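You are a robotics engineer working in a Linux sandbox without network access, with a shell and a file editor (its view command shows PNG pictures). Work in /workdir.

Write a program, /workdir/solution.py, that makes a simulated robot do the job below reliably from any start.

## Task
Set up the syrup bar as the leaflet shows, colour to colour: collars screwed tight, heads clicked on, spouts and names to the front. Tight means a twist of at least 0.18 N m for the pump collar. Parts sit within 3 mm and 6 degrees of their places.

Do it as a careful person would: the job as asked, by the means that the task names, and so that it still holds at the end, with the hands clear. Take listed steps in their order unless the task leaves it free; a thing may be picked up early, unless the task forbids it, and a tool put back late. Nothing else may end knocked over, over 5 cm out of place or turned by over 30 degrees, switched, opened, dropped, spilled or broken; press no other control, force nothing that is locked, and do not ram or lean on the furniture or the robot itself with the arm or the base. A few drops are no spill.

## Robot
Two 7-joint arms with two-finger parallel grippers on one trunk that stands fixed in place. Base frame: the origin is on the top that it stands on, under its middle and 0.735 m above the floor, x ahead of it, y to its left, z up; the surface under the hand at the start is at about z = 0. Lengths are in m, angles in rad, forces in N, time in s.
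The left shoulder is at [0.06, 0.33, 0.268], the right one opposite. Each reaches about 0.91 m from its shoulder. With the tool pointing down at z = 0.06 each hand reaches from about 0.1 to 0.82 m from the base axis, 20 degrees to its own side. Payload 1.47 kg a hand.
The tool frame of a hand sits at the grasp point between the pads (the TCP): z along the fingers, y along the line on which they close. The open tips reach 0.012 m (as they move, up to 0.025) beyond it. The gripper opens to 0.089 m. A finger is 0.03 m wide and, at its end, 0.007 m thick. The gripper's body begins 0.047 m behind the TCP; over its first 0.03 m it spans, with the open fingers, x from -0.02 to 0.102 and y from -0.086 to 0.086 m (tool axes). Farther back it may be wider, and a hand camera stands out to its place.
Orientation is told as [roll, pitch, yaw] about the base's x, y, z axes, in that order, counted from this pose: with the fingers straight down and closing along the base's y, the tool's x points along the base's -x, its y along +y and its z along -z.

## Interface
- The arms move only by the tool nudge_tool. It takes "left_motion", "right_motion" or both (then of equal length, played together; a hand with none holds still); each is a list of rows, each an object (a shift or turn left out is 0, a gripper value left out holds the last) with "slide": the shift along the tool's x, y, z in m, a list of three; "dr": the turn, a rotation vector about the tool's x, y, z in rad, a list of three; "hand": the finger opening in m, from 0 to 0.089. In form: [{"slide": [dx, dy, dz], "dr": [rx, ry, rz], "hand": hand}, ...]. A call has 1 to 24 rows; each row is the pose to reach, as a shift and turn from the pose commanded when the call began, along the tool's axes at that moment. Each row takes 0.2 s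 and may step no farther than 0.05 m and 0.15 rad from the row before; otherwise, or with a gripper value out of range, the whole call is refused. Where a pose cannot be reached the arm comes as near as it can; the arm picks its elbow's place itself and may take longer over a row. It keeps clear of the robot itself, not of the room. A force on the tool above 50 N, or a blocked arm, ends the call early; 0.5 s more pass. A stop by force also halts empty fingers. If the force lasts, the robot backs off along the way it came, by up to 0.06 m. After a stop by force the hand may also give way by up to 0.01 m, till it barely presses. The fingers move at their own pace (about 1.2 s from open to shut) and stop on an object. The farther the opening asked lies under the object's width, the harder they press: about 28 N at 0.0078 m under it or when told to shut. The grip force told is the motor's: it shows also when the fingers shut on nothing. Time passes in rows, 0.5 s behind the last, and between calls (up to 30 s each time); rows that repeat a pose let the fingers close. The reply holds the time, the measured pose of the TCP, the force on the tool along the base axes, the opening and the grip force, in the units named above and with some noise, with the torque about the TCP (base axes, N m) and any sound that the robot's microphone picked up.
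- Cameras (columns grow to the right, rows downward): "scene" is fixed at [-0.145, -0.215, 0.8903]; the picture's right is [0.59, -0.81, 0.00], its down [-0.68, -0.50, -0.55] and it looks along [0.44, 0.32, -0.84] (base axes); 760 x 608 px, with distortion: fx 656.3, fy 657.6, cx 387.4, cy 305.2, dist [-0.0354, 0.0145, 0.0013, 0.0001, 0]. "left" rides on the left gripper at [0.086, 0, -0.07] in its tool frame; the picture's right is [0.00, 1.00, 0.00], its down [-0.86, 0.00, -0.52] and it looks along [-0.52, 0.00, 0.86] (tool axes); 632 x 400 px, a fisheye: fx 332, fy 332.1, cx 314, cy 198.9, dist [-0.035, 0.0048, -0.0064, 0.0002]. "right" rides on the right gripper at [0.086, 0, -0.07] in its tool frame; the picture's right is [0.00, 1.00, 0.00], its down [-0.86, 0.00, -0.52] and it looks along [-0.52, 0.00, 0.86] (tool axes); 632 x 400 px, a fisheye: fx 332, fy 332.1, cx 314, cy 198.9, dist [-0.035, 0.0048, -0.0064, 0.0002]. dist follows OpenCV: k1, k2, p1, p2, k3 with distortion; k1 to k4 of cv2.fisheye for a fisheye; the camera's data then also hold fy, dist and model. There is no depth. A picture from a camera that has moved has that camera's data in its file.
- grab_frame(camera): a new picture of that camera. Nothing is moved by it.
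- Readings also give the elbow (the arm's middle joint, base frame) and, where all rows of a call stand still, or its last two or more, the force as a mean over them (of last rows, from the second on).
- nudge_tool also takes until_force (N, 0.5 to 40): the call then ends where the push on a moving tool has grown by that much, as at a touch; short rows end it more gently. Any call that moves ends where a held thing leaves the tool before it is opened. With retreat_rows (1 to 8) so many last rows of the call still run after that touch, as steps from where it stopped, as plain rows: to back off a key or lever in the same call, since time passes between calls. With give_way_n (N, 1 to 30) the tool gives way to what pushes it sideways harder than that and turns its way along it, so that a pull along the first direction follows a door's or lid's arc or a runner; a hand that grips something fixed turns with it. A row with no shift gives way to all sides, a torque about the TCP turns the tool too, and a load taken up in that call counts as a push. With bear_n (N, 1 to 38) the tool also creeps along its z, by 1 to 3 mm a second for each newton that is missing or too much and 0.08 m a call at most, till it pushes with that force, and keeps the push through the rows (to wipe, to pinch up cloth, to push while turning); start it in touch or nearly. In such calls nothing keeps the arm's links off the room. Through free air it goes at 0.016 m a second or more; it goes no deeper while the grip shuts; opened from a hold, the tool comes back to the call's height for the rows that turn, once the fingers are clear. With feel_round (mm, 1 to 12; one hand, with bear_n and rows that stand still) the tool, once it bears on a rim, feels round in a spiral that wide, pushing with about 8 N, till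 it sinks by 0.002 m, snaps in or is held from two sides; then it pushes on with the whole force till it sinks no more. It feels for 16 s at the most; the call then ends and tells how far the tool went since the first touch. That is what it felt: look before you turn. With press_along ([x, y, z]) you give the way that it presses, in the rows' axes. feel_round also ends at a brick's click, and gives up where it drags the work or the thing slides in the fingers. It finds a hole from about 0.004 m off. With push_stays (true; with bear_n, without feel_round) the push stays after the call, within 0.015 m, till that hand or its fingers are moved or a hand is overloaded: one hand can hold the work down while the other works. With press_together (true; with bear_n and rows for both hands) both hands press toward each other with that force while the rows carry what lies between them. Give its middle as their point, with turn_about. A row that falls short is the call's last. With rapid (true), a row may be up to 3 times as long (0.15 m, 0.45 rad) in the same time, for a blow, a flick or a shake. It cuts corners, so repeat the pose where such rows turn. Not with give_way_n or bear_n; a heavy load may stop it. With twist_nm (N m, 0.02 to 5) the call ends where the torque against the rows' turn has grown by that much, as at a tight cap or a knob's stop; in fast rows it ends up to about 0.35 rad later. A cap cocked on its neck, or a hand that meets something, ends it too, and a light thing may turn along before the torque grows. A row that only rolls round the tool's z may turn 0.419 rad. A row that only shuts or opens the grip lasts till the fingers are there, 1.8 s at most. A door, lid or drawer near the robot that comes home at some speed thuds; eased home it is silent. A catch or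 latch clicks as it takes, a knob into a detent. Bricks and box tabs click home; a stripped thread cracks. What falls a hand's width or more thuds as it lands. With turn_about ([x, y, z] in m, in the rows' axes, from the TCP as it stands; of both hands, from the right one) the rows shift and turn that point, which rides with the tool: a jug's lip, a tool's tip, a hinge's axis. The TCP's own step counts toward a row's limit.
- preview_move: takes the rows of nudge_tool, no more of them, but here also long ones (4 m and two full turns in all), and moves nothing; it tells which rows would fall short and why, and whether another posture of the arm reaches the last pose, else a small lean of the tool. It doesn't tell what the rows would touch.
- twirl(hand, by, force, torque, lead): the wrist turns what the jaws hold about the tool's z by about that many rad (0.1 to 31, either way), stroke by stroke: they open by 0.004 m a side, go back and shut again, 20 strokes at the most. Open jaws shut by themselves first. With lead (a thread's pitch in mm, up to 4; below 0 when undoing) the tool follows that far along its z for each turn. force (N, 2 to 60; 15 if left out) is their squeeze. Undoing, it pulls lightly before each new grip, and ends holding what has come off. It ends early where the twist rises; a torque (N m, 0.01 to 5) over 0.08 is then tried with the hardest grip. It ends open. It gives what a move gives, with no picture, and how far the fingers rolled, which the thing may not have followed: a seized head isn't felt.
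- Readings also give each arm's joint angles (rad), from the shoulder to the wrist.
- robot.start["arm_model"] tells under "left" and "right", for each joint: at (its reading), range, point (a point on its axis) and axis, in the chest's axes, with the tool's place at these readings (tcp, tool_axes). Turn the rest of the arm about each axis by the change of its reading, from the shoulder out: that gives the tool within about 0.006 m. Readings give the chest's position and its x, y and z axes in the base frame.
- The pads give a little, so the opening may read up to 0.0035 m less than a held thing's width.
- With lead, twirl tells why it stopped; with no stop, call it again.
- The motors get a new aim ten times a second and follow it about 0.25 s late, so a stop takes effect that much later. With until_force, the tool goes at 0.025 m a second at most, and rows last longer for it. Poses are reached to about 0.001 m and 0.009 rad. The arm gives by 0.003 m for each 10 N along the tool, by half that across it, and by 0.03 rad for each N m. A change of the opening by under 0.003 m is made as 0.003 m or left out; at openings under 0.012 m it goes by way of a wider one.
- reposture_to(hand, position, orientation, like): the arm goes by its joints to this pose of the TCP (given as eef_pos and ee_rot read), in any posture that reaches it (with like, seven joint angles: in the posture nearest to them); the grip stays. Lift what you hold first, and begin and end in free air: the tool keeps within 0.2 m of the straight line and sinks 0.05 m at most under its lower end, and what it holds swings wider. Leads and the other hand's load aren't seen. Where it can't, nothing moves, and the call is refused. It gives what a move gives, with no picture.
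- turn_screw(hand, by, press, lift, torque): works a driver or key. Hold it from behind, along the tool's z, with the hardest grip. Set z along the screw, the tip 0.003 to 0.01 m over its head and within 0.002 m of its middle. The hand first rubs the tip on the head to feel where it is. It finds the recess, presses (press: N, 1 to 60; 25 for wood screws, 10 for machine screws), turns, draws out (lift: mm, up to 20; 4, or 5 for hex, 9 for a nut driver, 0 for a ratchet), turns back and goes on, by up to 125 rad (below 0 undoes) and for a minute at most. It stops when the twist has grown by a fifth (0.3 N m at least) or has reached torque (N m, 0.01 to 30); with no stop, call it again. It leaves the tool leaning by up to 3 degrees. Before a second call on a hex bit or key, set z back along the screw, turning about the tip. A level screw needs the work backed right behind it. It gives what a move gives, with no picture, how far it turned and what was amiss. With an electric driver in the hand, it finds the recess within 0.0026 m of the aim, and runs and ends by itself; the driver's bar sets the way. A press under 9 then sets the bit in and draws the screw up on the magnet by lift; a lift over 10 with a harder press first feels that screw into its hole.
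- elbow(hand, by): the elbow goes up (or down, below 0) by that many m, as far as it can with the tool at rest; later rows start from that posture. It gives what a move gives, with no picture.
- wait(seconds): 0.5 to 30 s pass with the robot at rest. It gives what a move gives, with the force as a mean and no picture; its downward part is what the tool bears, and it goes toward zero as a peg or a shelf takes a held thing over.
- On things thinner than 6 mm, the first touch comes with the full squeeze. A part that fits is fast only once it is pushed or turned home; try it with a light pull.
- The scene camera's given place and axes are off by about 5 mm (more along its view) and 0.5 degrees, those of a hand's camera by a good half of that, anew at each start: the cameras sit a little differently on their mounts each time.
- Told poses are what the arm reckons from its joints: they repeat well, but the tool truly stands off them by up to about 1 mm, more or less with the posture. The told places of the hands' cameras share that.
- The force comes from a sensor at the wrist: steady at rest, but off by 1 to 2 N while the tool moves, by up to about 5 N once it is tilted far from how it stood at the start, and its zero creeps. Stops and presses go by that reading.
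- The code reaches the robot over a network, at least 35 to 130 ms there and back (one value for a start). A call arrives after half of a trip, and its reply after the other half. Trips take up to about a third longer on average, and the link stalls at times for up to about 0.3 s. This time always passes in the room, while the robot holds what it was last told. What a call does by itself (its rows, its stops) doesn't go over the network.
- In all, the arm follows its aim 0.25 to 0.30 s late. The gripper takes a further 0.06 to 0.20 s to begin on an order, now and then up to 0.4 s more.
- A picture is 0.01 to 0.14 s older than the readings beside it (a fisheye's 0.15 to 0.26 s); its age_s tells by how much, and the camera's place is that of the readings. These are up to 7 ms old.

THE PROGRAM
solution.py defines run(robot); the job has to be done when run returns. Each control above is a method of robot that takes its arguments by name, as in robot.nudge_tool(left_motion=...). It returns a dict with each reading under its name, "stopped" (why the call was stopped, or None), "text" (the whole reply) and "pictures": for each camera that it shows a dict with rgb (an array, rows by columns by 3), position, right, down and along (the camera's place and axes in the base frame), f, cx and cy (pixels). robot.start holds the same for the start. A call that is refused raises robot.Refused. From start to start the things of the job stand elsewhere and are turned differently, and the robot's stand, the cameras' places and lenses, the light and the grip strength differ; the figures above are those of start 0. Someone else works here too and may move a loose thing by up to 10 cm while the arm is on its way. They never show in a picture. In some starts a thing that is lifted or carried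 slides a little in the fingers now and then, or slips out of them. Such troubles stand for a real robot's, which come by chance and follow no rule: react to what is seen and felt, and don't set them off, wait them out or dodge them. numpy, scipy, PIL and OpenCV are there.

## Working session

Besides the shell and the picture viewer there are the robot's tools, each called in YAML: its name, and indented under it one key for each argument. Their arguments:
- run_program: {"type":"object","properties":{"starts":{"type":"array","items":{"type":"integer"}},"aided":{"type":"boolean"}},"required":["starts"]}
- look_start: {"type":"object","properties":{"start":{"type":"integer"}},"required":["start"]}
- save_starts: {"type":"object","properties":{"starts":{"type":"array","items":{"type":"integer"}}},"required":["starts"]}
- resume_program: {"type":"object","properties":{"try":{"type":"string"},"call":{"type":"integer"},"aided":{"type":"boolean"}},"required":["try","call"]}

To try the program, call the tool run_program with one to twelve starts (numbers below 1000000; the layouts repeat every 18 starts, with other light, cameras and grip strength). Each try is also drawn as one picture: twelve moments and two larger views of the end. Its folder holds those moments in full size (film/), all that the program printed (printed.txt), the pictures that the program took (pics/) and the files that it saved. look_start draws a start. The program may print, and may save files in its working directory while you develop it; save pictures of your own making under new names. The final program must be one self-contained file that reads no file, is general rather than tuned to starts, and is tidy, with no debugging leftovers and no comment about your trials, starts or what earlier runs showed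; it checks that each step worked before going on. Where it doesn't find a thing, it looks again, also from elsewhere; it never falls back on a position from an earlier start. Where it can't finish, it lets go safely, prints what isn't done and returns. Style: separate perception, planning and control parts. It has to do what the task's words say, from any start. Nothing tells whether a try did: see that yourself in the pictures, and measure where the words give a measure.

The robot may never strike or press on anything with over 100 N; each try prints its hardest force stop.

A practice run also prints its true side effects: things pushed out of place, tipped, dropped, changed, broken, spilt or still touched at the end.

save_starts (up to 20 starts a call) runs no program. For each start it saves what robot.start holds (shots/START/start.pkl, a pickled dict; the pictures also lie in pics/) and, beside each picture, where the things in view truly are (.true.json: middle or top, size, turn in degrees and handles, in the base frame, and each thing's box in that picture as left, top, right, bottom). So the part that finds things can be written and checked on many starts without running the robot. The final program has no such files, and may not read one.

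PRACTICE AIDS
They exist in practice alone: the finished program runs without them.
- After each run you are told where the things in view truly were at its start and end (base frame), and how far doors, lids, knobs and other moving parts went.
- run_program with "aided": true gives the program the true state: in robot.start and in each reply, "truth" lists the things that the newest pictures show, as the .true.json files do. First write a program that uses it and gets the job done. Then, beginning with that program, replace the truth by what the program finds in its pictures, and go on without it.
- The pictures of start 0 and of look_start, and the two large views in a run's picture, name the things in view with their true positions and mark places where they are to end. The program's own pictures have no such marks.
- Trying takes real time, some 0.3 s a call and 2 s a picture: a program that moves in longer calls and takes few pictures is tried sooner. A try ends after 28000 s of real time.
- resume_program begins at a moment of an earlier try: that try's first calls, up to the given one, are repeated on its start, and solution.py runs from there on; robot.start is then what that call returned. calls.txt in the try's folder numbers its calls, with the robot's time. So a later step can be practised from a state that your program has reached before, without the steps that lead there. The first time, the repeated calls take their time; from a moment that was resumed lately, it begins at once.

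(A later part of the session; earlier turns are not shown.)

View /workdir/v/a.png

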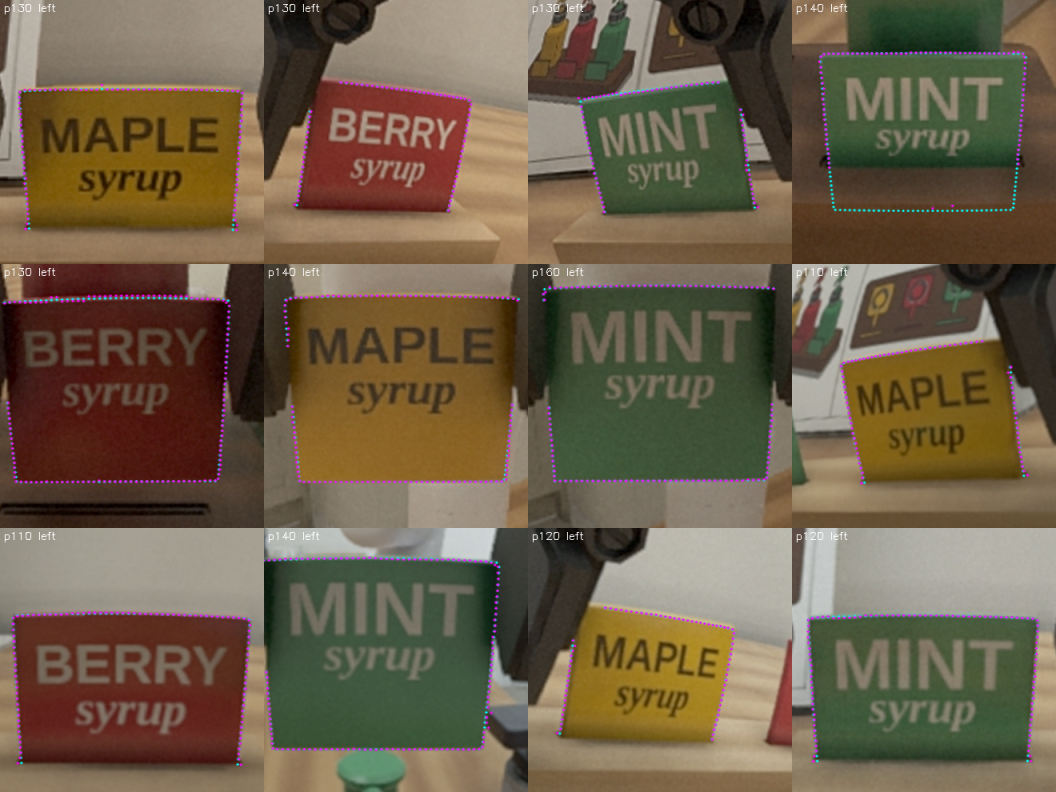

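```bash
cd /workdir && ls && wc -l src/* && cat src/a_geometry.py src/b_shapes.py
```

```text
base.py
build.py
cal.py
cam.py
cases.pkl
dbg.py
dev.py
dv.py
e1.py
e10.py
e11.py
e12.py
e13.py
e14.py
e15.py
e16.py
e17.py
e18.py
e19.py
e2.py
e20.py
e21.py
e22.py
e3.py
e4.py
e5.py
e6.py
e7.py
e8.py
e9.py
ed.py
exp1.py
exp2.py
fl.py
ih.py
ih.sh
ih2.py
k0.py
kin.py
lg
mall.sh
mkroom.py
mock.py
mockx_fall.py
mockx_jitter.py
mockx_tele.py
mont.py
ov.py
pics
room.pkl
rs.py
runs
sh0.py
sh1.py
shots
solution.py
spheres.py
src
src_018
src_019
src_023
src_028pre
st1.py
start0
sv.py
t1.py
t10.py
t11.py
t2.py
t3.py
t4.py
t5.py
t6.py
t7.py
t8.py
t9.py
tries.py
truth.py
uc.py
v
x.py
x2.py
   166 src/a_geometry.py
   122 src/b_shapes.py
   135 src/c_arm.py
   362 src/d_vision.py
   269 src/e_scene.py
   409 src/f_planning.py
   131 src/fa_rescue.py
   140 src/g_control.py
   393 src/h_hands.py
   195 src/i_job.py
  2322 total
"""Sets up the syrup bar: bottles, pumps, collars, heads and name cards go into the caddy."""
import contextlib
import functools
import itertools
from typing import NamedTuple

import cv2
import numpy as np
from scipy.spatial.distance import cdist
from scipy.spatial.transform import Rotation

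# ======================================================================================
# Geometry: poses are 4 x 4 matrices, things are sets of rounded prisms
# ======================================================================================

UP = np.array([0.0, 0.0, 1.0])
TOOL_DOWN = np.diag([-1.0, 1.0, -1.0])


def pose_of(position=(0, 0, 0), turn=(0, 0, 0)):
    """A pose from a position and either a rotation vector or a rotation matrix."""
    pose = np.eye(4)
    pose[:3, :3] = turn if np.ndim(turn) == 2 else cv2.Rodrigues(np.array(turn, float))[0]
    pose[:3, 3] = position
    return pose


def flat_pose(x, y, yaw, z=0.0):
    return pose_of((x, y, z), (0, 0, yaw))


def shifted(pose, shift):
    return pose_of(shift) @ pose


def raised(pose, height):
    return shifted(pose, height * UP)


def inverse(pose):
    return pose_of(-pose[:3, 3] @ pose[:3, :3], pose[:3, :3].T)


def carry(pose, points):
    return np.asarray(points, float) @ pose[:3, :3].T + pose[:3, 3]


def turn_of(pose):
    return Rotation.from_matrix(pose[..., :3, :3]).as_rotvec()


def yaw_of(pose):
    return np.arctan2(pose[1, 0], pose[0, 0])


def levelled(pose, z=0.0):
    return flat_pose(*pose[:2, 3], yaw_of(pose), z)


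def tilt_of(pose):
    return np.arccos(np.clip(pose[2, 2], -1, 1))


def wrap(angle, period=2 * np.pi):
    return (angle + period / 2) % period - period / 2


def length(vectors):
    return np.linalg.norm(vectors, axis=-1)


def unit(vectors):
    return vectors / (length(vectors)[..., None] + 1e-12)


def apart(a, b):
    return length(a[:3, 3] - b[:3, 3])


def level_axes(tool):
    """Axes with z up, y along the tool's closing line and x towards its camera."""
    across = unit(-tool[:3, 1] * [1, 1, 0])
    return np.column_stack([np.cross(across, UP), across, UP])


def turn_about(point, turn):
    return pose_of(point, turn) @ pose_of(np.negative(point))


class Solid:
    """A prism with rounded corners along the z of its frame. Painted ones are looked for."""

    def __init__(self, paint, size, frame, corner=0.0, bevel=(0.0, 0.0), least_points=8):
        self.paint, self.frame, self.corner = paint, frame, corner
        self.least_points = least_points        # round its outline in a picture
        self.half = np.array(size) / 2
        arcs = np.linspace(0, np.pi / 2, 8 if corner else 1)
        angles = np.concatenate([arcs + k * np.pi / 2 for k in range(4)])
        signs = np.repeat([[1, 1], [-1, 1], [-1, -1], [1, -1]], len(arcs), axis=0)
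        ring = (signs * (self.half[:2] - corner)
                + corner * np.column_stack([np.cos(angles), np.sin(angles)]))
        layers = [np.column_stack([ring * (1 - edge * (1 - np.cos(a)) / self.half[:2]),
                                   np.full(len(ring), end * (self.half[2] - edge * (1 - np.sin(a))))])
                  for end, edge in zip((-1, 1), bevel)
                  for a in np.linspace(0, np.pi / 2, 4 if edge else 1)]
        self.corners = carry(frame, np.vstack(layers))


def block(paint, width, depth, bottom, top, at=(0, 0), **rounding):
    return Solid(paint, (width, depth, top - bottom), pose_of((*at, (bottom + top) / 2)), **rounding)


def disc(paint, diameter, bottom, top, at=(0, 0), **rounding):
    return block(paint, diameter, diameter, bottom, top, at, corner=diameter / 2, **rounding)


def rod(paint, diameter, start, end, **rounding):
    start, end = np.array(start, float), np.array(end, float)
    turn = Rotation.align_vectors([unit(end - start)], [UP])[0].as_matrix()
    return Solid(paint, (diameter, diameter, length(end - start)), pose_of((start + end) / 2, turn),
                 corner=diameter / 2, **rounding)


class Obstacles:
    """Many solids in the base frame, packed for distance and line-of-sight queries."""

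    SIDES = np.array([[np.cos(a), np.sin(a), 0] for a in np.arange(8) * np.pi / 8] + [UP])

    def __init__(self, placed):
        """placed: pairs of a solid and the pose of its thing."""
        frames = np.array([pose @ solid.frame for solid, pose in placed]).reshape(-1, 4, 4)
        self.solids = [solid for solid, _ in placed]
        self.middle, self.axes = frames[:, :3, 3], frames[:, :3, :3]
        self.half = np.array([solid.half for solid in self.solids]).reshape(-1, 3)
        self.corner = np.array([solid.corner for solid in self.solids])

    def distance(self, points):
        """Signed distance from each of the points to the nearest solid."""
        flat = points.reshape(-1, 3)
        nearest = np.full(len(flat), 1.0)
        for middle, axes, half, corner in zip(self.middle, self.axes, self.half, self.corner):
            offset = flat - middle
            near = np.flatnonzero(np.einsum('ij,ij->i', offset, offset) < (length(half) + 0.11) ** 2)
            over = np.abs(offset[near] @ axes) - half + [corner, corner, 0]
            side = length(np.maximum(over[:, :2], 0)) + np.minimum(over[:, :2].max(1), 0) - corner
            both = np.column_stack([side, over[:, 2]])
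            gap = length(np.maximum(both, 0)) + np.minimum(both.max(1), 0)
            nearest[near] = np.minimum(nearest[near], gap)
        return nearest.reshape(points.shape[:-1])

    def entries(self, eye, points):
        """For each line of sight and solid: where it enters (1 is at the point), or inf."""
        rays = points - eye
        entry = np.full((len(points), len(self.solids)), np.inf)
        offset = self.middle - eye
        along = unit(rays) @ offset.T
        ray, k = np.nonzero(length(offset) ** 2 - np.maximum(along, 0) ** 2 < length(self.half) ** 2)
        rounded = self.corner[k, None] * (np.abs(self.SIDES[:, :2]).sum(1) - length(self.SIDES[:, :2]))
        reach = self.half[k] @ np.abs(self.SIDES).T - rounded
        start = np.einsum('ni,nij->nj', -offset[k], self.axes[k]) @ self.SIDES.T
        pace = np.einsum('ni,nij->nj', rays[ray], self.axes[k]) @ self.SIDES.T + 1e-12
        near, far = (-reach - start) / pace, (reach - start) / pace
        first, last = np.minimum(near, far).max(1), np.maximum(near, far).min(1)
        hit = (first < last) & (last > 0)
        entry[ray[hit], k[hit]] = first[hit]
        return entry


# ======================================================================================
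# The things of the job. Each frame has z up and the thing's front towards -y.
# ======================================================================================

COLOURS = ('yellow', 'red', 'green')
PLACES = (-0.08, 0.0, 0.08)          # along the caddy, left to right as seen from its front
POCKET, POCKET_Y, POCKET_FLOOR = 0.052, 0.0175, 0.014
SLOT_Y, SLOT_FLOOR = -0.0385, 0.024
CADDY_TOP, HEAD_TOP = 0.04, 0.0238
SEAT_HEIGHTS = {'bottle': POCKET_FLOOR, 'pump': 0.136, 'collar': 0.123, 'head': 0.167, 'card': SLOT_FLOOR}
KINDS = tuple(SEAT_HEIGHTS)          # in the leaflet's order
BENEATH = {'bottle': (), 'pump': ('bottle',), 'collar': ('pump', 'bottle'), 'head': ('pump', 'collar', 'bottle'),
           'card': ()}
PITCH = {'pump': 0.062, 'card': 0.08}     # in the rack and in the holder
RACK_TOP = 0.12
HOLDER_FLOOR, HOLDER_TOP = 0.005, 0.015
LEAFLET_SIZE, LEAFLET_LEAN = (0.42, 0.302), 0.525


def shape_of(kind, paint):
    """The solids of a kind of thing. Parts have their origin where they bear on their seat."""
    if kind == 'bottle':
        return [block(paint, 0.0494, 0.0494, 0, 0.1, corner=0.0055, bevel=(0.002, 0.0095)),
                disc(paint, 0.028, 0.099, 0.122)]
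    if kind == 'pump':
        return [disc(paint, 0.0258, 0, 0.003), disc(paint, 0.0145, 0.003, 0.0185, bevel=(0, 0.002)),
                disc('white', 0.008, 0.018, 0.0436), disc(paint, 0.0164, -0.029, 0, bevel=(0.001, 0)),
                disc('white', 0.0055, -0.108, -0.029)]
    if kind == 'held pump':     # the stem is in the fingers' shadow, and the tube's end tells how it hangs
        flange, neck, stem, body, tube = shape_of('pump', paint)
        stem.paint = 'any'
        return [flange, neck, stem, body, tube, disc('white', 0.0055, -0.1081, -0.105, least_points=30)]
    if kind == 'collar':
        return [disc('black', 0.037, 0, 0.018, bevel=(0.001, 0.001))]
    if kind == 'head':
        return [disc(paint, 0.021, 0, 0.021), disc(paint, 0.026, 0.02, HEAD_TOP, bevel=(0.001, 0.002)),
                rod(paint, 0.0066, (0, -0.009, 0.018), (0, -0.04, 0.017)),
                rod(paint, 0.0064, (0, -0.0388, 0.0175), (0, -0.0417, 0.01))]
    if kind == 'card':
        return [block(paint, 0.0518, 0.003, 0, 0.046)]
    if kind == 'caddy':
        def wall(left, right, front, back, corner=0.0):
            return block('walnut', right - left, back - front, POCKET_FLOOR, CADDY_TOP,
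                         ((left + right) / 2, (front + back) / 2), corner=corner, bevel=(0, 0.001))
        front, back = POCKET_Y - POCKET / 2, POCKET_Y + POCKET / 2
        return [*[block('white', POCKET + 0.004, POCKET + 0.004, 0.013, POCKET_FLOOR, (x, POCKET_Y)) for x in PLACES],
                block(None, 0.256, 0.114, 0, 0.008, corner=0.011),
                block('walnut', 0.256, 0.114, 0.008, POCKET_FLOOR - 0.0002, corner=0.011),
                wall(-0.118, 0.118, -0.057, front), wall(-0.118, 0.118, back, 0.057),
                wall(-0.128, -0.08 - POCKET / 2, -0.057, 0.057, 0.011),
                wall(0.08 + POCKET / 2, 0.128, -0.057, 0.057, 0.011),
                wall(POCKET / 2 - 0.08, -POCKET / 2, -0.02, 0.05), wall(POCKET / 2, 0.08 - POCKET / 2, -0.02, 0.05),
                *[block('shade', 0.055, 0.006, CADDY_TOP, CADDY_TOP + 0.0002, (x, SLOT_Y)) for x in PLACES]]
    if kind == 'slot':          # its mouth, from the seat of its card; the short ends count as much as the sides
        rim = CADDY_TOP - SLOT_FLOOR
        ends = [block('shade', 0.0002, 0.005, rim, rim + 0.0002, (x, 0), least_points=60) for x in (-0.0281, 0.0281)]
        return [block('shade', 0.0564, 0.006, rim, rim + 0.0002), *ends]
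    if kind == 'fingertips':
        return [block('shade', width, thick, back, tip, (0, sign * y)) for sign in (-1, 1)
                for width, thick, y, back, tip in ((0.0276, 0.002, 0.0453, -0.012, 0.0096), (0.029, 0.006, 0.0493, -0.004, 0.0107))]
    if kind == 'rack':
        return [block(None, 0.176, 0.044, 0.112, RACK_TOP - 0.0002), block(None, 0.176, 0.068, 0, 0.004),
                *[block(None, 0.008, 0.044, 0, 0.112, (x, 0)) for x in (-0.084, 0.084)]]
    if kind == 'holder':
        return [block(None, 0.232, 0.038, 0, HOLDER_TOP)]
    if kind == 'leaflet':
        width, height = LEAFLET_SIZE
        sheet = pose_of(turn=(-LEAFLET_LEAN, 0, 0)) @ pose_of((0, 0.002, height / 2))
        return [Solid('white', (width, 0.004, height), sheet), block(None, width, 0.2, 0, 0.02, (0, 0.12))]
    if kind == 'wall':
        return [block(None, 4.0, 1.0, 0, 2.0, (0, 0.5))]
    return []


class Mark(NamedTuple):
    """A patch with a pattern, which tells apart poses that have the same outline."""
    points: list
    normal: tuple
    flips: list


MARKS = {
    'card': Mark([(x, -0.0015, z) for x in np.linspace(-0.02, 0.02, 21) for z in np.linspace(0.031, 0.04, 4)],
                 (0, -1, 0), [turn_about(0.023 * UP, np.pi * axis) for axis in np.eye(3)]),     # the name
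    'collar': Mark([(r * np.cos(a), r * np.sin(a), 0) for a in np.arange(24) * np.pi / 12 for r in (0.0115, 0.016)],
                   (0, 0, -1), [turn_about(0.009 * UP, (np.pi, 0, 0))]),                        # the wide mouth
}


class Thing:
    """Something in the room and where it is believed to be."""

    def __init__(self, kind, colour=None, pose=None, held=False):
        self.kind, self.colour, self.pose = kind, colour, pose
        self.solids = shape_of('held pump' if held and kind == 'pump' else kind, colour)
        self.corners = np.array([corner for solid in self.solids for corner in solid.corners])

    def __str__(self):
        return f'{self.colour} {self.kind}' if self.colour else self.kind

    def placed(self):
        return [] if self.pose is None else [(solid, self.pose) for solid in self.solids]


def names(things):
    return ', '.join(map(str, things))


def obstacles_of(things):
    return Obstacles([placed for thing in things for placed in thing.placed()])


def seat_of(kind, colour, caddy):
    """Where a part of this kind and colour belongs, for a pose of the caddy."""
    return caddy @ pose_of((PLACES[COLOURS.index(colour)], SLOT_Y if kind == 'card' else POCKET_Y, SEAT_HEIGHTS[kind]))


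def is_at_seat(thing, caddy):
    return (thing.kind in SEAT_HEIGHTS and thing.pose is not None
            and apart(thing.pose, seat_of(thing.kind, thing.colour, caddy)) < 0.012)
```

```bash
cd /workdir && cat src/c_arm.py src/d_vision.py
```

```text
# ======================================================================================
# The robot's body: kinematics, and balls that cover it
# ======================================================================================

SIDES = ('left', 'right')
MIRROR = {'left': -1, 'right': 1}
SHOULDER = {'left': np.array([0.06, 0.33, 0.268]), 'right': np.array([0.06, -0.33, 0.268])}
LINK_STEPS = np.array([[0, 0, 0], [0, 0, 0], [0, 0, 0.293], [0.0525, 0, 0], [-0.0775, 0, 0.3425],
                       [0, 0, 0], [-0.076, 0, 0.097], [0, 0, 0.1498]])
JOINT_RANGE = np.array([[-3.054, -2.02, -3.054, -0.05, -3.054, -1.658, -3.054],
                        [3.054, 2.06, 3.054, 3.159, 3.054, 3.107, 3.054]])
JOINT_SPARE = np.array([[0.2, 0.05, 0.2, 0.65, 0.2, 0.1, 0.2], [0.2, 0.05, 0.2, 0.03, 0.2, 0.1, 0.2]])
TOOL = 8
WIDE_OPEN = 0.089
CAMERA_AXIS = np.array([-0.52, 0, 0.86])     # in the tool's frame

# link, x, y, z, radius
LINK_BALLS = np.array([
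    (0, 0, 0, -.245, .06), (0, 0, 0, -.19, .055), (0, 0, 0, -.14, .052),
    (1, 0, 0, -.09, .05), (1, 0, 0, -.04, .05), (1, 0, 0, 0, .052), (1, 0, .035, 0, .052),
    (2, 0, .08, 0, .056), (2, 0, .08, .06, .048), (2, 0, .06, .115, .052), (2, 0, 0, .125, .052),
    (2, 0, 0, .17, .05),
    (3, 0, 0, -.07, .05), (3, .005, 0, -.02, .05), (3, .0525, .005, 0, .05), (3, .0525, -.04, 0, .048),
    (4, 0, -.085, 0, .052), (4, -.03, -.085, .045, .045), (4, -.06, -.075, .085, .048),
    (4, -.0775, 0, .1, .05), (4, -.0775, -.03, .09, .05), (4, -.0775, 0, .16, .048),
    (5, 0, 0, -.14, .046), (5, 0, -.04, -.11, .03), (5, 0, -.075, -.075, .028), (5, 0, -.075, 0, .04),
    (5, 0, -.075, -.04, .03),
    (6, 0, -.025, 0, .042), (6, 0, .015, 0, .046), (6, -.076, 0, -.015, .046), (6, -.076, 0, .035, .044),
    (6, -.076, 0, .075, .042),
    (8, 0, 0, -.066, .023), (8, 0, 0, -.098, .031), (8, 0, .048, -.165, .012), (8, .055, 0, -.108, .012),
    *[(8, x, sign * y, z, radius) for sign in (-1, 1)
      for x, y, z, radius in ((0, .03, -.066, .023), (0, .022, -.098, .031), (0, .008, -.135, .04),
                              (-.043, .01, -.091, .016), (-.043, .01, -.108, .016), (.091, .006, -.083, .021))]])
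MAST_BALLS = np.array([(0, 0, .025, .052), (.04, 0, .075, .035), (-.05, 0, .075, .035), (-.125, .01, .8, .075)]
                      + [(-.16 * t, 0, .09 + .63 * t, .028) for t in np.linspace(0, 1, 16)])
FEET = np.array([(0, 0, 0, 0.06)] + [(*SHOULDER[side][:2], 0, 0.07) for side in SIDES])


def joint_turn(axis, angles):
    """Rotation matrices about y (axis 1) or z (axis 2)."""
    a, b = (2, 0) if axis == 1 else (0, 1)
    turn = np.zeros(np.shape(angles) + (3, 3))
    turn[..., axis, axis] = 1
    turn[..., a, a] = turn[..., b, b] = np.cos(angles)
    turn[..., b, a] = np.sin(angles)
    turn[..., a, b] = -turn[..., b, a]
    return turn


def link_frames(side, joints):
    """Origins and axes of the base, the seven links and the tool, for any array of postures."""
    joints = np.asarray(joints, float)
    origins = [np.broadcast_to(SHOULDER[side], joints.shape[:-1] + (3,))]
    axes = [np.broadcast_to(np.eye(3), joints.shape[:-1] + (3, 3))]
    for i in range(7):
        origins.append(origins[-1] + axes[-1] @ LINK_STEPS[i])
        axes.append(axes[-1] @ (joint_turn(1, joints[..., i]) if i % 2
                                else joint_turn(2, MIRROR[side] * joints[..., i])))
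    origins.append(origins[-1] + axes[-1] @ LINK_STEPS[7])
    axes.append(axes[-1] * [-1, -1, 1])
    return np.stack(origins, -2), np.stack(axes, -3)


def tool_at(side, joints):
    origins, axes = link_frames(side, joints)
    return pose_of(origins[TOOL], axes[TOOL])


def postures_for(side, tools):
    """Joint angles for tool poses, with the elbow up and in the arm's plane, and which of them are valid."""
    tools = np.asarray(tools)
    wrist = tools[:, :3, 3] - (LINK_STEPS[6, 2] + LINK_STEPS[7, 2]) * tools[:, :3, 2] - SHOULDER[side]
    heading, out, high = np.arctan2(wrist[:, 1], wrist[:, 0]), length(wrist[:, :2]) + LINK_STEPS[6, 0], wrist[:, 2]
    upper, fore = LINK_STEPS[2] + LINK_STEPS[3], LINK_STEPS[4]
    span = np.hypot(out, high)

    def lean(link, other, sign):
        cosine = (link @ link + span ** 2 - other @ other) / (2 * length(link) * span)
        return np.arctan2(out, high) + sign * np.arccos(np.clip(cosine, -1, 0.999)) - np.arctan2(link[0], link[2])

    shoulder, elbow, zero = lean(upper, fore, -1), lean(fore, upper, 1), 0 * span
    roll = heading - np.arctan2(tools[:, 0, 1], -tools[:, 1, 1])
    joints = np.column_stack([MIRROR[side] * heading, shoulder, zero, elbow - shoulder, zero, np.pi - elbow,
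                              MIRROR[side] * roll])
    for _ in range(12):
        origins, axes = link_frames(side, joints)
        miss = np.hstack([tools[:, :3, 3] - origins[:, TOOL],
                          turn_of(tools[:, :3, :3] @ axes[:, TOOL].transpose(0, 2, 1))])
        hinges = np.stack([axes[:, i + 1, :, 1] if i % 2 else MIRROR[side] * axes[:, i + 1, :, 2] * (i != 2)
                           for i in range(7)], 1)
        effect = np.dstack([np.cross(hinges, origins[:, TOOL:] - origins[:, 1:TOOL]), hinges])
        step = (effect @ np.linalg.solve(effect.transpose(0, 2, 1) @ effect + 1e-5 * np.eye(6), miss[..., None]))[..., 0]
        joints += step / np.maximum(1, np.abs(step).max(1, keepdims=True) / 0.4)
    joints[:, 6] = wrap(joints[:, 6])
    return joints, in_range(joints) & (length(miss) < 1e-3)


def in_range(joints):
    return np.all((joints > JOINT_RANGE[0] + JOINT_SPARE[0]) & (joints < JOINT_RANGE[1] - JOINT_SPARE[1]), axis=1)


def fingertip(gap):
    """How far the fingers reach beyond the tool's origin."""
    return np.interp(gap, [0, 0.037, 0.052, 0.07, WIDE_OPEN], [0.025, 0.0245, 0.0225, 0.0185, 0.012])


def finger_solids(gap):
    """The fingers and their knuckles in the tool's frame."""
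    tip = fingertip(gap)
    return [block('finger', width, thick, tip - back, tip - front, (0, sign * (gap / 2 + inset + thick / 2)))
            for sign in (-1, 1)
            for width, inset, thick, back, front in ((0.03, 0, 0.008, 0.045, 0), (0.02, 0.002, 0.013, 0.06, 0.022),
                                                     (0.024, 0.002, 0.032, 0.09, 0.052))]


def arm_balls(side, joints, extra=()):
    """Middles and radii of the balls that cover an arm, and of extra ones that ride on its tool."""
    balls = np.vstack([LINK_BALLS, *[(TOOL, *ball) for ball in extra]])
    balls[balls[:, 0] < TOOL, 2] *= MIRROR[side]
    origins, axes = link_frames(side, joints)
    links = balls[:, 0].astype(int)
    return origins[..., links, :] + (axes[..., links, :, :] @ balls[:, 1:4, None])[..., 0], balls[:, 4]


def body_solids(postures, gaps, camera):
    """The robot as solids with their poses, as far as it can hide things from a camera."""
    placed = [(disc(None, 2 * r, -r, r), pose_of(at)) for *at, r in MAST_BALLS]
    for side in SIDES:
        middles, radii = arm_balls(side, postures[side])
        placed += [(disc(None, 2 * r, -r, r), pose_of(at)) for at, r, link in zip(middles, radii, LINK_BALLS[:, 0])
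                   if side != camera or link < 6]
        placed += [(solid, tool_at(side, postures[side])) for solid in finger_solids(gaps[side])]
    return placed


# ======================================================================================
# Perception: pictures, outlines of models in them, fits and searches
# ======================================================================================

def ramp(values, low, high):
    return np.clip((values - low) / (high - low), 0, 1)


# How much a pixel looks like a paint, from its logarithmic red/green, green/blue and brightness
# relative to the wood of the table.
PAINTS = {
    'red': lambda rg, gb, light: ramp(rg - 0.25 * np.maximum(gb, 0), 0.12, 0.28),
    'green': lambda rg, gb, light: ramp(np.minimum(0.75 * gb, 0) - rg, 0.14, 0.32),
    'yellow': lambda rg, gb, light: np.interp(gb - 1.5 * np.maximum(np.abs(rg) - 0.17, 0), (-0.2, 0.1, 0.3), (-0.6, 0, 1)),
    'black': lambda rg, gb, light: np.maximum(
        ramp(-gb, 0.14, 0.28) * ramp(-light, -0.2, 0.15) * ramp(-rg, -0.05, 0.08),
        ramp(-light, 0.65, 1.15) * ramp(-np.abs(rg + 0.08), -0.3, -0.2)),
    'white': lambda rg, gb, light: ramp(-gb, 0.1, 0.22) * ramp(light, -0.6, -0.3) * ramp(-np.abs(rg + 0.2), -0.3, -0.2),
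    'wood': lambda rg, gb, light: ramp(-np.hypot(1.5 * rg, gb), -0.25, -0.12),
    'walnut': lambda rg, gb, light: 2.5 * np.clip(0.5 * rg - light, -0.5, 1.2),
    'shade': lambda rg, gb, light: -2.5 * light,
    'any': lambda rg, gb, light: 0 * light,
}
CELL = 0.004
TABLE_GRID = np.stack(np.meshgrid(np.arange(240) * CELL - 0.1, np.arange(384) * CELL - 0.56, indexing='ij'), -1)
MOUNT_SLACK = (0.004, 0.004, 0.004, 0.01, 0.01, 0.01)
EDGES_PER_VIEW = 25      # more edge points of one thing in one view than this tell nothing new
PLAIN = 0.3              # the brightness of a face without a mark varies by less
SHOWN_ABOVE = {'card': HOLDER_TOP + 0.001, 'pump': RACK_TOP - 0.001}      # where they stand upright


class View:
    """A picture, its camera, and the parts of the robot that may hide things in it."""

    def __init__(self, picture, mount, robot_solids, fingertips=None):
        self.told = pose_of(picture['position'],
                            Rotation.from_matrix(np.column_stack(
                                [picture['right'], picture['down'], picture['along']])).as_matrix())
        self.mount, self.robot_solids, self.fingertips = mount, robot_solids, fingertips
        self.fisheye = picture.get('model') == 'fisheye'
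        self.focal = np.array([picture['f'], picture.get('fy', picture['f'])])
        self.centre = np.array([picture['cx'], picture['cy']])
        self.dist = np.array(picture.get('dist', np.zeros(5)), float)
        self.rgb = cv2.GaussianBlur(np.asarray(picture['rgb'], np.float32), (0, 0), 0.7)
        self.size = np.array(self.rgb.shape[1::-1])
        logs = np.log(self.rgb + 8)
        tones = np.dstack([logs[..., 0] - logs[..., 1], logs[..., 1] - logs[..., 2], logs[..., 1]])
        self.tones = tones - self.wood_tone(tones[::3, ::3].reshape(-1, 3))
        self.maps = {}

    @staticmethod
    def wood_tone(tones):
        wood = np.array([0.26, 0.37, 4.75], np.float32)
        for width in (0.16, 0.12, 0.1):
            near = tones[(length(tones[:, :2] - wood[:2]) < width) & (tones[:, 2] > 4.0)]
            if len(near) > 300:
                wood = np.median(near, axis=0)
        return wood

    @property
    def pose(self):
        return self.told @ self.mount

    def paint(self, name):
        if name not in self.maps:
            self.maps[name] = PAINTS[name](*np.moveaxis(self.tones, 2, 0)).astype(np.float32)
        return self.maps[name]

    def project(self, points):
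        """Pixels of points; those behind or far beside the camera land well outside the picture."""
        pose, k = self.pose, self.dist
        local = (points - pose[:3, 3]) @ pose[:3, :3]
        radius = length(local[..., :2])[..., None] + 1e-12
        angle = np.arctan2(radius, local[..., 2:])
        if self.fisheye:
            t = angle ** 2
            flat = local[..., :2] / radius * angle * (1 + t * (k[0] + t * (k[1] + t * (k[2] + t * k[3]))))
        else:
            flat = local[..., :2] / radius * np.tan(np.minimum(angle, 1.0))
            t = (flat ** 2).sum(-1, keepdims=True)
            flat = (flat * (1 + t * (k[0] + t * (k[1] + t * k[4])) + 2 * (flat @ k[[3, 2]])[..., None])
                    + t * k[[3, 2]])
        return self.centre + self.focal * np.where(angle < 1.05, flat, 3.0)

    def on_level(self, pixels, height):
        """Where the lines of sight of pixels meet a level plane."""
        undistort = cv2.fisheye.undistortPoints if self.fisheye else cv2.undistortPoints
        flat = undistort(((pixels - self.centre) / self.focal).reshape(-1, 1, 2), np.eye(3), self.dist)[:, 0]
        rays = np.column_stack([flat, np.ones(len(flat))]) @ self.pose[:3, :3].T
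        return self.pose[:3, 3] + rays * (height - self.pose[2, 3]) / np.minimum(rays[:, 2:], -1e-3)

    def shows(self, pixels):
        return np.all((pixels > 3) & (pixels < self.size - 4), axis=-1)

    def sample(self, image, pixels):
        """Values of an image at a two-dimensional array of pixels."""
        return cv2.remap(image, pixels.astype(np.float32), None, cv2.INTER_LINEAR, borderMode=cv2.BORDER_REPLICATE)


class Outline:
    """The points of a thing's silhouette that should show as edges in a view."""

    def __init__(self, thing, pose, view, scenery, spacing=3.0):
        eye, above = view.pose[:3, 3], SHOWN_ABOVE.get(thing.kind, -1) if tilt_of(pose) < 0.5 else -1
        traces = {k: self.trace(carry(pose, solid.corners), eye, spacing / view.focal[0], solid.least_points)
                  for k, solid in enumerate(thing.solids) if solid.paint}
        points, outward = (np.vstack(part) for part in zip(*traces.values()))
        source = np.concatenate([[k] * len(trace[0]) for k, trace in traces.items()])
        paints = np.array([str(solid.paint) for solid in thing.solids])[source]
        outward *= length(points - eye)[:, None] / view.focal[0]
        own = Obstacles([(solid, pose) for solid in thing.solids])
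        free = self.unhidden(own, eye, points + 1.5 * outward, paints, source) & (points[:, 2] > above)
        self.whole = max(free.sum(), 1)
        free &= view.shows(view.project(points))
        for step in (0.0, 3.0, -3.0):
            free[free] = self.unhidden(scenery, eye, (points + step * outward)[free], paints[free])
        self.view, self.points, self.paints = view, points[free], paints[free]
        self.close = ramp(-length(self.points - eye), -0.25, -0.19)      # from near by, an edge of any colour tells
        self.pixels = view.project(self.points)
        self.slopes = np.stack([view.project(self.points + 1e-4 * axis) - self.pixels
                                for axis in np.eye(3)], -1) / 1e-4
        tangents = np.einsum('nij,nj->ni', self.slopes, np.cross(self.points - eye, outward[free]))
        self.normals = unit(tangents[:, ::-1] * [1, -1])

    @staticmethod
    def trace(corners, eye, spacing, least):
        """Points round a convex body as seen from the eye, and the way out from it at each."""
        ahead = unit(corners.mean(0) - eye)
        across = unit(np.cross(ahead, [0.1, 0.9, 0.4]))
        local = (corners - eye) @ np.column_stack([across, np.cross(ahead, across), ahead])
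        flat = local[:, :2] / np.maximum(local[:, 2:], 0.01)
        ring = corners[cv2.convexHull(flat.astype(np.float32), returnPoints=False)[:, 0]]
        ring = np.vstack([ring, ring[:1]])
        rays = unit(ring - eye)
        run = np.concatenate([[0], np.cumsum(length(np.diff(rays, axis=0)))])
        count = int(np.clip(run[-1] / spacing, least, 150))
        marks = (np.arange(count) + 0.5) * run[-1] / count
        side = np.searchsorted(run, marks) - 1
        points = np.column_stack([np.interp(marks, run, ring[:, i]) for i in range(3)])
        return points, unit(np.cross(rays[side + 1], rays[side]))

    @staticmethod
    def unhidden(obstacles, eye, points, paints, source=None):
        """Nothing stands before the points, and what lies behind them has another paint."""
        if not obstacles.solids:
            return np.ones(len(points), bool)
        entry = obstacles.entries(eye, points)
        if source is not None:
            entry[np.arange(len(points)), source] = np.inf
        first = entry.min(1)
        behind = np.array([str(solid.paint) for solid in obstacles.solids])[entry.argmin(1)]
        alike = (behind == paints) | (behind == 'finger') & (paints == 'black')
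        return np.isinf(first) | ((1 - first) * length(points - eye) < 0.004) & ~alike

    def contrast(self, pixels, width=2.0):
        """How much more each point's paint shows inside than outside; pixels is (points, tries, 2)."""
        result = np.zeros(pixels.shape[:2])
        for name in set(self.paints):
            mine, image = self.paints == name, self.view.paint(name)
            step = width * self.normals[mine, None]
            result[mine] = self.view.sample(image, pixels[mine] - step) - self.view.sample(image, pixels[mine] + step)
        return np.clip(result, -0.5, 1)

    def edges(self, reach):
        """How far out from each point its edge lies in the picture (pixels), and how clearly."""
        steps = np.arange(-reach - 1, reach + 1.25, 0.5)
        line = self.pixels[:, None] + steps[:, None] * self.normals[:, None]
        tangents = self.normals[:, None, ::-1] * [1, -1]
        colours = sum(self.view.sample(self.view.rgb, line + k * tangents) for k in (-1, 0, 1)) / 3
        change = length(colours[:, 2:] - colours[:, :-2])
        peaks = (change[:, 1:-1] >= change[:, :-2]) & (change[:, 1:-1] > change[:, 2:])
        clear = (ramp(change[:, 1:-1] / (length(colours[:, 2:-2]) + 30), 0.01, 0.07)
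                 * np.maximum(self.contrast(line[:, 2:-2]), 0.4 * self.close[:, None] * (reach <= 3)) * peaks)
        best = (clear * change[:, 1:-1] ** 0.5 * np.exp(-0.5 * (steps[2:-2] / reach) ** 2)).argmax(1)
        rows = np.arange(len(best))
        before, top, after = (change[rows, best + k] for k in range(3))
        between = (after - before) / np.maximum(2 * (2 * top - before - after), 1e-6)
        return steps[best + 2] + 0.5 * np.clip(between, -0.5, 0.5), clear[rows, best]

    def effect(self, frame):
        """Pixels that the points move outward for shifts along and turns about the axes of a frame."""
        pull = np.einsum('ni,nij->nj', self.normals, self.slopes)
        return np.hstack([pull @ frame[:3, :3], np.cross(self.points - frame[:3, 3], pull) @ frame[:3, :3]])


def scenery_for(thing, view, things):
    if thing is not None and thing is view.fingertips:
        return Obstacles([])
    return Obstacles(view.robot_solids + [placed for other in things if other is not thing for placed in other.placed()])


def adjust(movable, views, things, slack, mounts=(), reaches=(6, 4, 3, 2, 2), pivot=None):
    """Moves things, and camera mounts, until the outlines lie on the edges in the views.

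    slack: how far a thing may be off along and about its own origin's base axes (six numbers).
    With a pivot, the things move as one body, along and about the axes of that pose.
    """
    bodies = [[thing] for thing in movable] if pivot is None else [movable]
    spread = np.array(list(slack) * len(bodies) + list(MOUNT_SLACK) * len(mounts)) + 1e-9
    moved = np.zeros(len(spread))
    sights = [(k, thing, view) for k, body in enumerate(bodies) for thing in body for view in views]
    sights += [(None, view.fingertips, view) for view in views if mounts and view.fingertips]
    for reach in reaches:
        frames = [pose_of(body[0].pose[:3, 3]) if pivot is None else pivot for body in bodies]
        rows, misses, weights = [], [], []
        for k, thing, view in sights:
            outline = Outline(thing, thing.pose, view, scenery_for(thing, view, things))
            if len(outline.points) < 8:
                continue
            row = np.zeros((len(outline.points), len(spread)))
            if k is not None:
                row[:, 6 * k:6 * k + 6] = outline.effect(frames[k])
            for m, mount in enumerate(mounts, len(bodies)):
                if view.mount is mount:
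                    row[:, 6 * m:6 * m + 6] = -outline.effect(view.pose)
            miss, clear = outline.edges(reach)
            rows.append(row * spread)
            misses.append(miss)
            weights.append(clear * min(1.0, EDGES_PER_VIEW / len(miss)))
        if not rows:
            return
        rows, misses, weights = np.vstack(rows), np.concatenate(misses), np.concatenate(weights)
        step = np.zeros(len(spread))
        for scale in np.geomspace(reach, reach / 4, 5):
            weighted = rows.T * weights / (1 + ((misses - rows @ step) / scale) ** 2) ** 2
            step = np.linalg.solve(weighted @ rows + np.eye(len(step)), weighted @ misses - moved)
        moved += step
        changes = [pose_of(*np.split(part, 2)) for part in (step * spread).reshape(-1, 6)]
        for body, frame, change in zip(bodies, frames, changes):
            for thing in body:
                thing.pose = frame @ change @ inverse(frame) @ thing.pose
        for mount, change in zip(mounts, changes[len(bodies):]):
            mount[:] = mount @ change


def support(thing, views, things):
    """The share of a thing's outline that shows as it should, and how many whole outlines were in view."""
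    shown = seen = 0.0
    for view in views:
        outline = Outline(thing, thing.pose, view, scenery_for(thing, view, things))
        if len(outline.points):
            shown += outline.edges(2)[1].sum() / outline.whole
            seen += len(outline.points) / outline.whole
    return shown / max(seen, 1e-6), seen


def pattern(thing, pose, views, things):
    """How much the brightness varies over a thing's mark if it has this pose; PLAIN if no view shows the mark."""
    mark, spreads = MARKS[thing.kind], []
    points = carry(pose, mark.points)
    for view in views:
        eye, pixels = view.pose[:3, 3], view.project(points)
        seen = view.shows(pixels) & np.all(scenery_for(thing, view, things).entries(eye, points) > 0.98, axis=1)
        if seen.mean() > 0.6 and unit(eye - points.mean(0)) @ pose[:3, :3] @ mark.normal > 0.3:
            light = view.sample(view.tones[..., 2], pixels[None, seen])
            spreads.append(np.ptp(np.percentile(light, (12, 88))))
    return np.median(spreads or [PLAIN])


def top_view(views, things, paint, height):
    """The paint on a level over the table, averaged over the views, and how many views see each cell.

    Cells that known things hide, or behind which they show that paint, are not seen.
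    """
    points = np.dstack([TABLE_GRID, np.full(TABLE_GRID.shape[:2], height)])
    sparse = points[1::3, 1::3]
    total, count = np.zeros((2, *points.shape[:2]), np.float32)
    for view in views:
        pixels, scenery = view.project(points), scenery_for(None, view, things)
        limits = [np.inf if solid.paint == paint else 0.99 for solid in scenery.solids]
        clear = view.shows(pixels[1::3, 1::3])
        clear[clear] = np.all(scenery.entries(view.pose[:3, 3], sparse[clear]) >= limits, axis=1)
        seen = view.shows(pixels) & clear.repeat(3, 0).repeat(3, 1)
        total += seen * np.clip(view.sample(view.paint(paint), pixels), 0, 1)
        count += seen
    return total / np.maximum(count, 1), count


def footprint_filter(solids, rest):
    """A filter for top views: positive under the solids in this rest, negative on a rim round them."""
    shapes = [carry(rest, solid.corners)[:, 1::-1] for solid in solids]
    half = int(np.abs(np.vstack(shapes)).max() / CELL) + 7
    under = np.zeros((2 * half + 1, 2 * half + 1), np.uint8)
    for corners in shapes:
        cv2.fillConvexPoly(under, cv2.convexHull(np.round(corners / CELL + half).astype(np.int32)), 1)
    rim = cv2.dilate(under, np.ones((11, 11))) - cv2.dilate(under, np.ones((3, 3)))
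    return under / under.sum() - rim / rim.sum()


def guesses(thing, views, things, rests, allowed, most=5):
    """Yields poses for each spot at which the top view shows the thing's first paint in about its shape."""
    solids = [solid for solid in thing.solids if solid.paint == thing.solids[0].paint]
    paint, count = top_view(views, things, solids[0].paint, carry(rests[0], solids[0].corners)[:, 2].mean())
    paint *= count / (count + 1)
    scores = np.array([cv2.filter2D(paint, -1, footprint_filter(solids, rest)) for rest in rests]) * allowed
    least = max(0.04, 0.3 * scores.max())
    for _ in range(most):
        _, i, j = np.unravel_index(scores.argmax(), scores.shape)
        here = scores[:, max(i - 2, 0):i + 3, max(j - 2, 0):j + 3].max((1, 2))
        if here.max() < least:
            return
        yield [shifted(rests[k], (*TABLE_GRID[i, j], 0)) for k in np.argsort(-here)[:8] if here[k] > 0.6 * here.max()]
        scores[:, length(TABLE_GRID - TABLE_GRID[i, j]) < 0.045] = 0


def blobs(thing, views, things, heights, allowed, most=4):
    """Yields the points at which the views agree on a thing's first paint that no known thing accounts for."""
    spread, scores = length(thing.solids[0].half) / 2 / CELL, []
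    for height in heights:
        paint, count = top_view(views, things, thing.solids[0].paint, height)
        near, wide = (cv2.GaussianBlur(paint ** 2 * count / (count + 1), (0, 0), k * spread) for k in (1, 4))
        scores.append(near - wide)
    scores = np.array(scores) * allowed
    for _ in range(most):
        level, i, j = np.unravel_index(scores.argmax(), scores.shape)
        thing.score = scores.max()  #D
        if scores.max() < 0.04:
            return
        yield np.array([*TABLE_GRID[i, j], heights[level]])
        scores[:, length(TABLE_GRID - TABLE_GRID[i, j]) < 0.07] = 0


def best_match(thing, views, things, poses, span=0.02, axes=np.eye(3)[:2]):
    """The pose, near one of those given, whose outline has the best contrast in the views; and its score."""
    steps = np.linspace(-span, span, 17)
    shifts = np.stack(np.meshgrid(steps, steps, indexing='ij'), -1).reshape(-1, 2) @ axes
    sceneries = [scenery_for(thing, view, things) for view in views]
    best = 0.0, None
    for pose in poses:
        total, seen = np.zeros((17, 17)), 0.0
        for view, scenery in zip(views, sceneries):
            if not view.shows(view.project(carry(pose, thing.solids[0].corners))).any():
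                continue
            scale = view.focal[0] / apart(view.pose, pose)
            outline = Outline(thing, pose, view, scenery, max(3.0, span * scale / 4))
            if len(outline.points):
                pixels = outline.pixels[:, None] + (outline.slopes @ shifts.T).transpose(0, 2, 1)
                score = outline.contrast(pixels, max(2.0, span * scale / 8)).sum(0).reshape(17, 17) / outline.whole
                total += 0.8 * cv2.dilate(score, np.ones((3, 3))) + 0.2 * score
                seen += len(outline.points) / outline.whole
        total *= 1 - 0.1 * length(shifts).reshape(17, 17) / span
        if total.max() / (seen + 0.3) > best[0]:
            best = total.max() / (seen + 0.3), shifted(pose, shifts[total.argmax()])
    return best


def find_wall(views, things, facing):
    """The pose of the wall that ends the table in about this direction, or None."""
    wood, count = top_view(views, things, 'wood', 0.0)
    known = cv2.erode((count > 0).astype(np.uint8), np.ones((5, 5))) > 0
    slope = np.dstack(np.gradient(cv2.GaussianBlur(wood, (0, 0), 1)))[known]
    best = 0.15 / CELL, None
    for angle in facing + np.radians(np.arange(-15, 15.5, 0.5)):
        normal = np.array([np.cos(angle), np.sin(angle)])
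        cells = np.maximum(TABLE_GRID[known] @ normal / CELL, 0).round().astype(int)
        drop = np.convolve(np.bincount(cells, -slope @ normal), np.ones(5), 'same')
        drop[:int(0.5 / CELL)] = 0
        if drop.max() > best[0]:
            best = drop.max(), flat_pose(*(normal * drop.argmax() * CELL), angle - np.pi / 2)
    return best[1]
```

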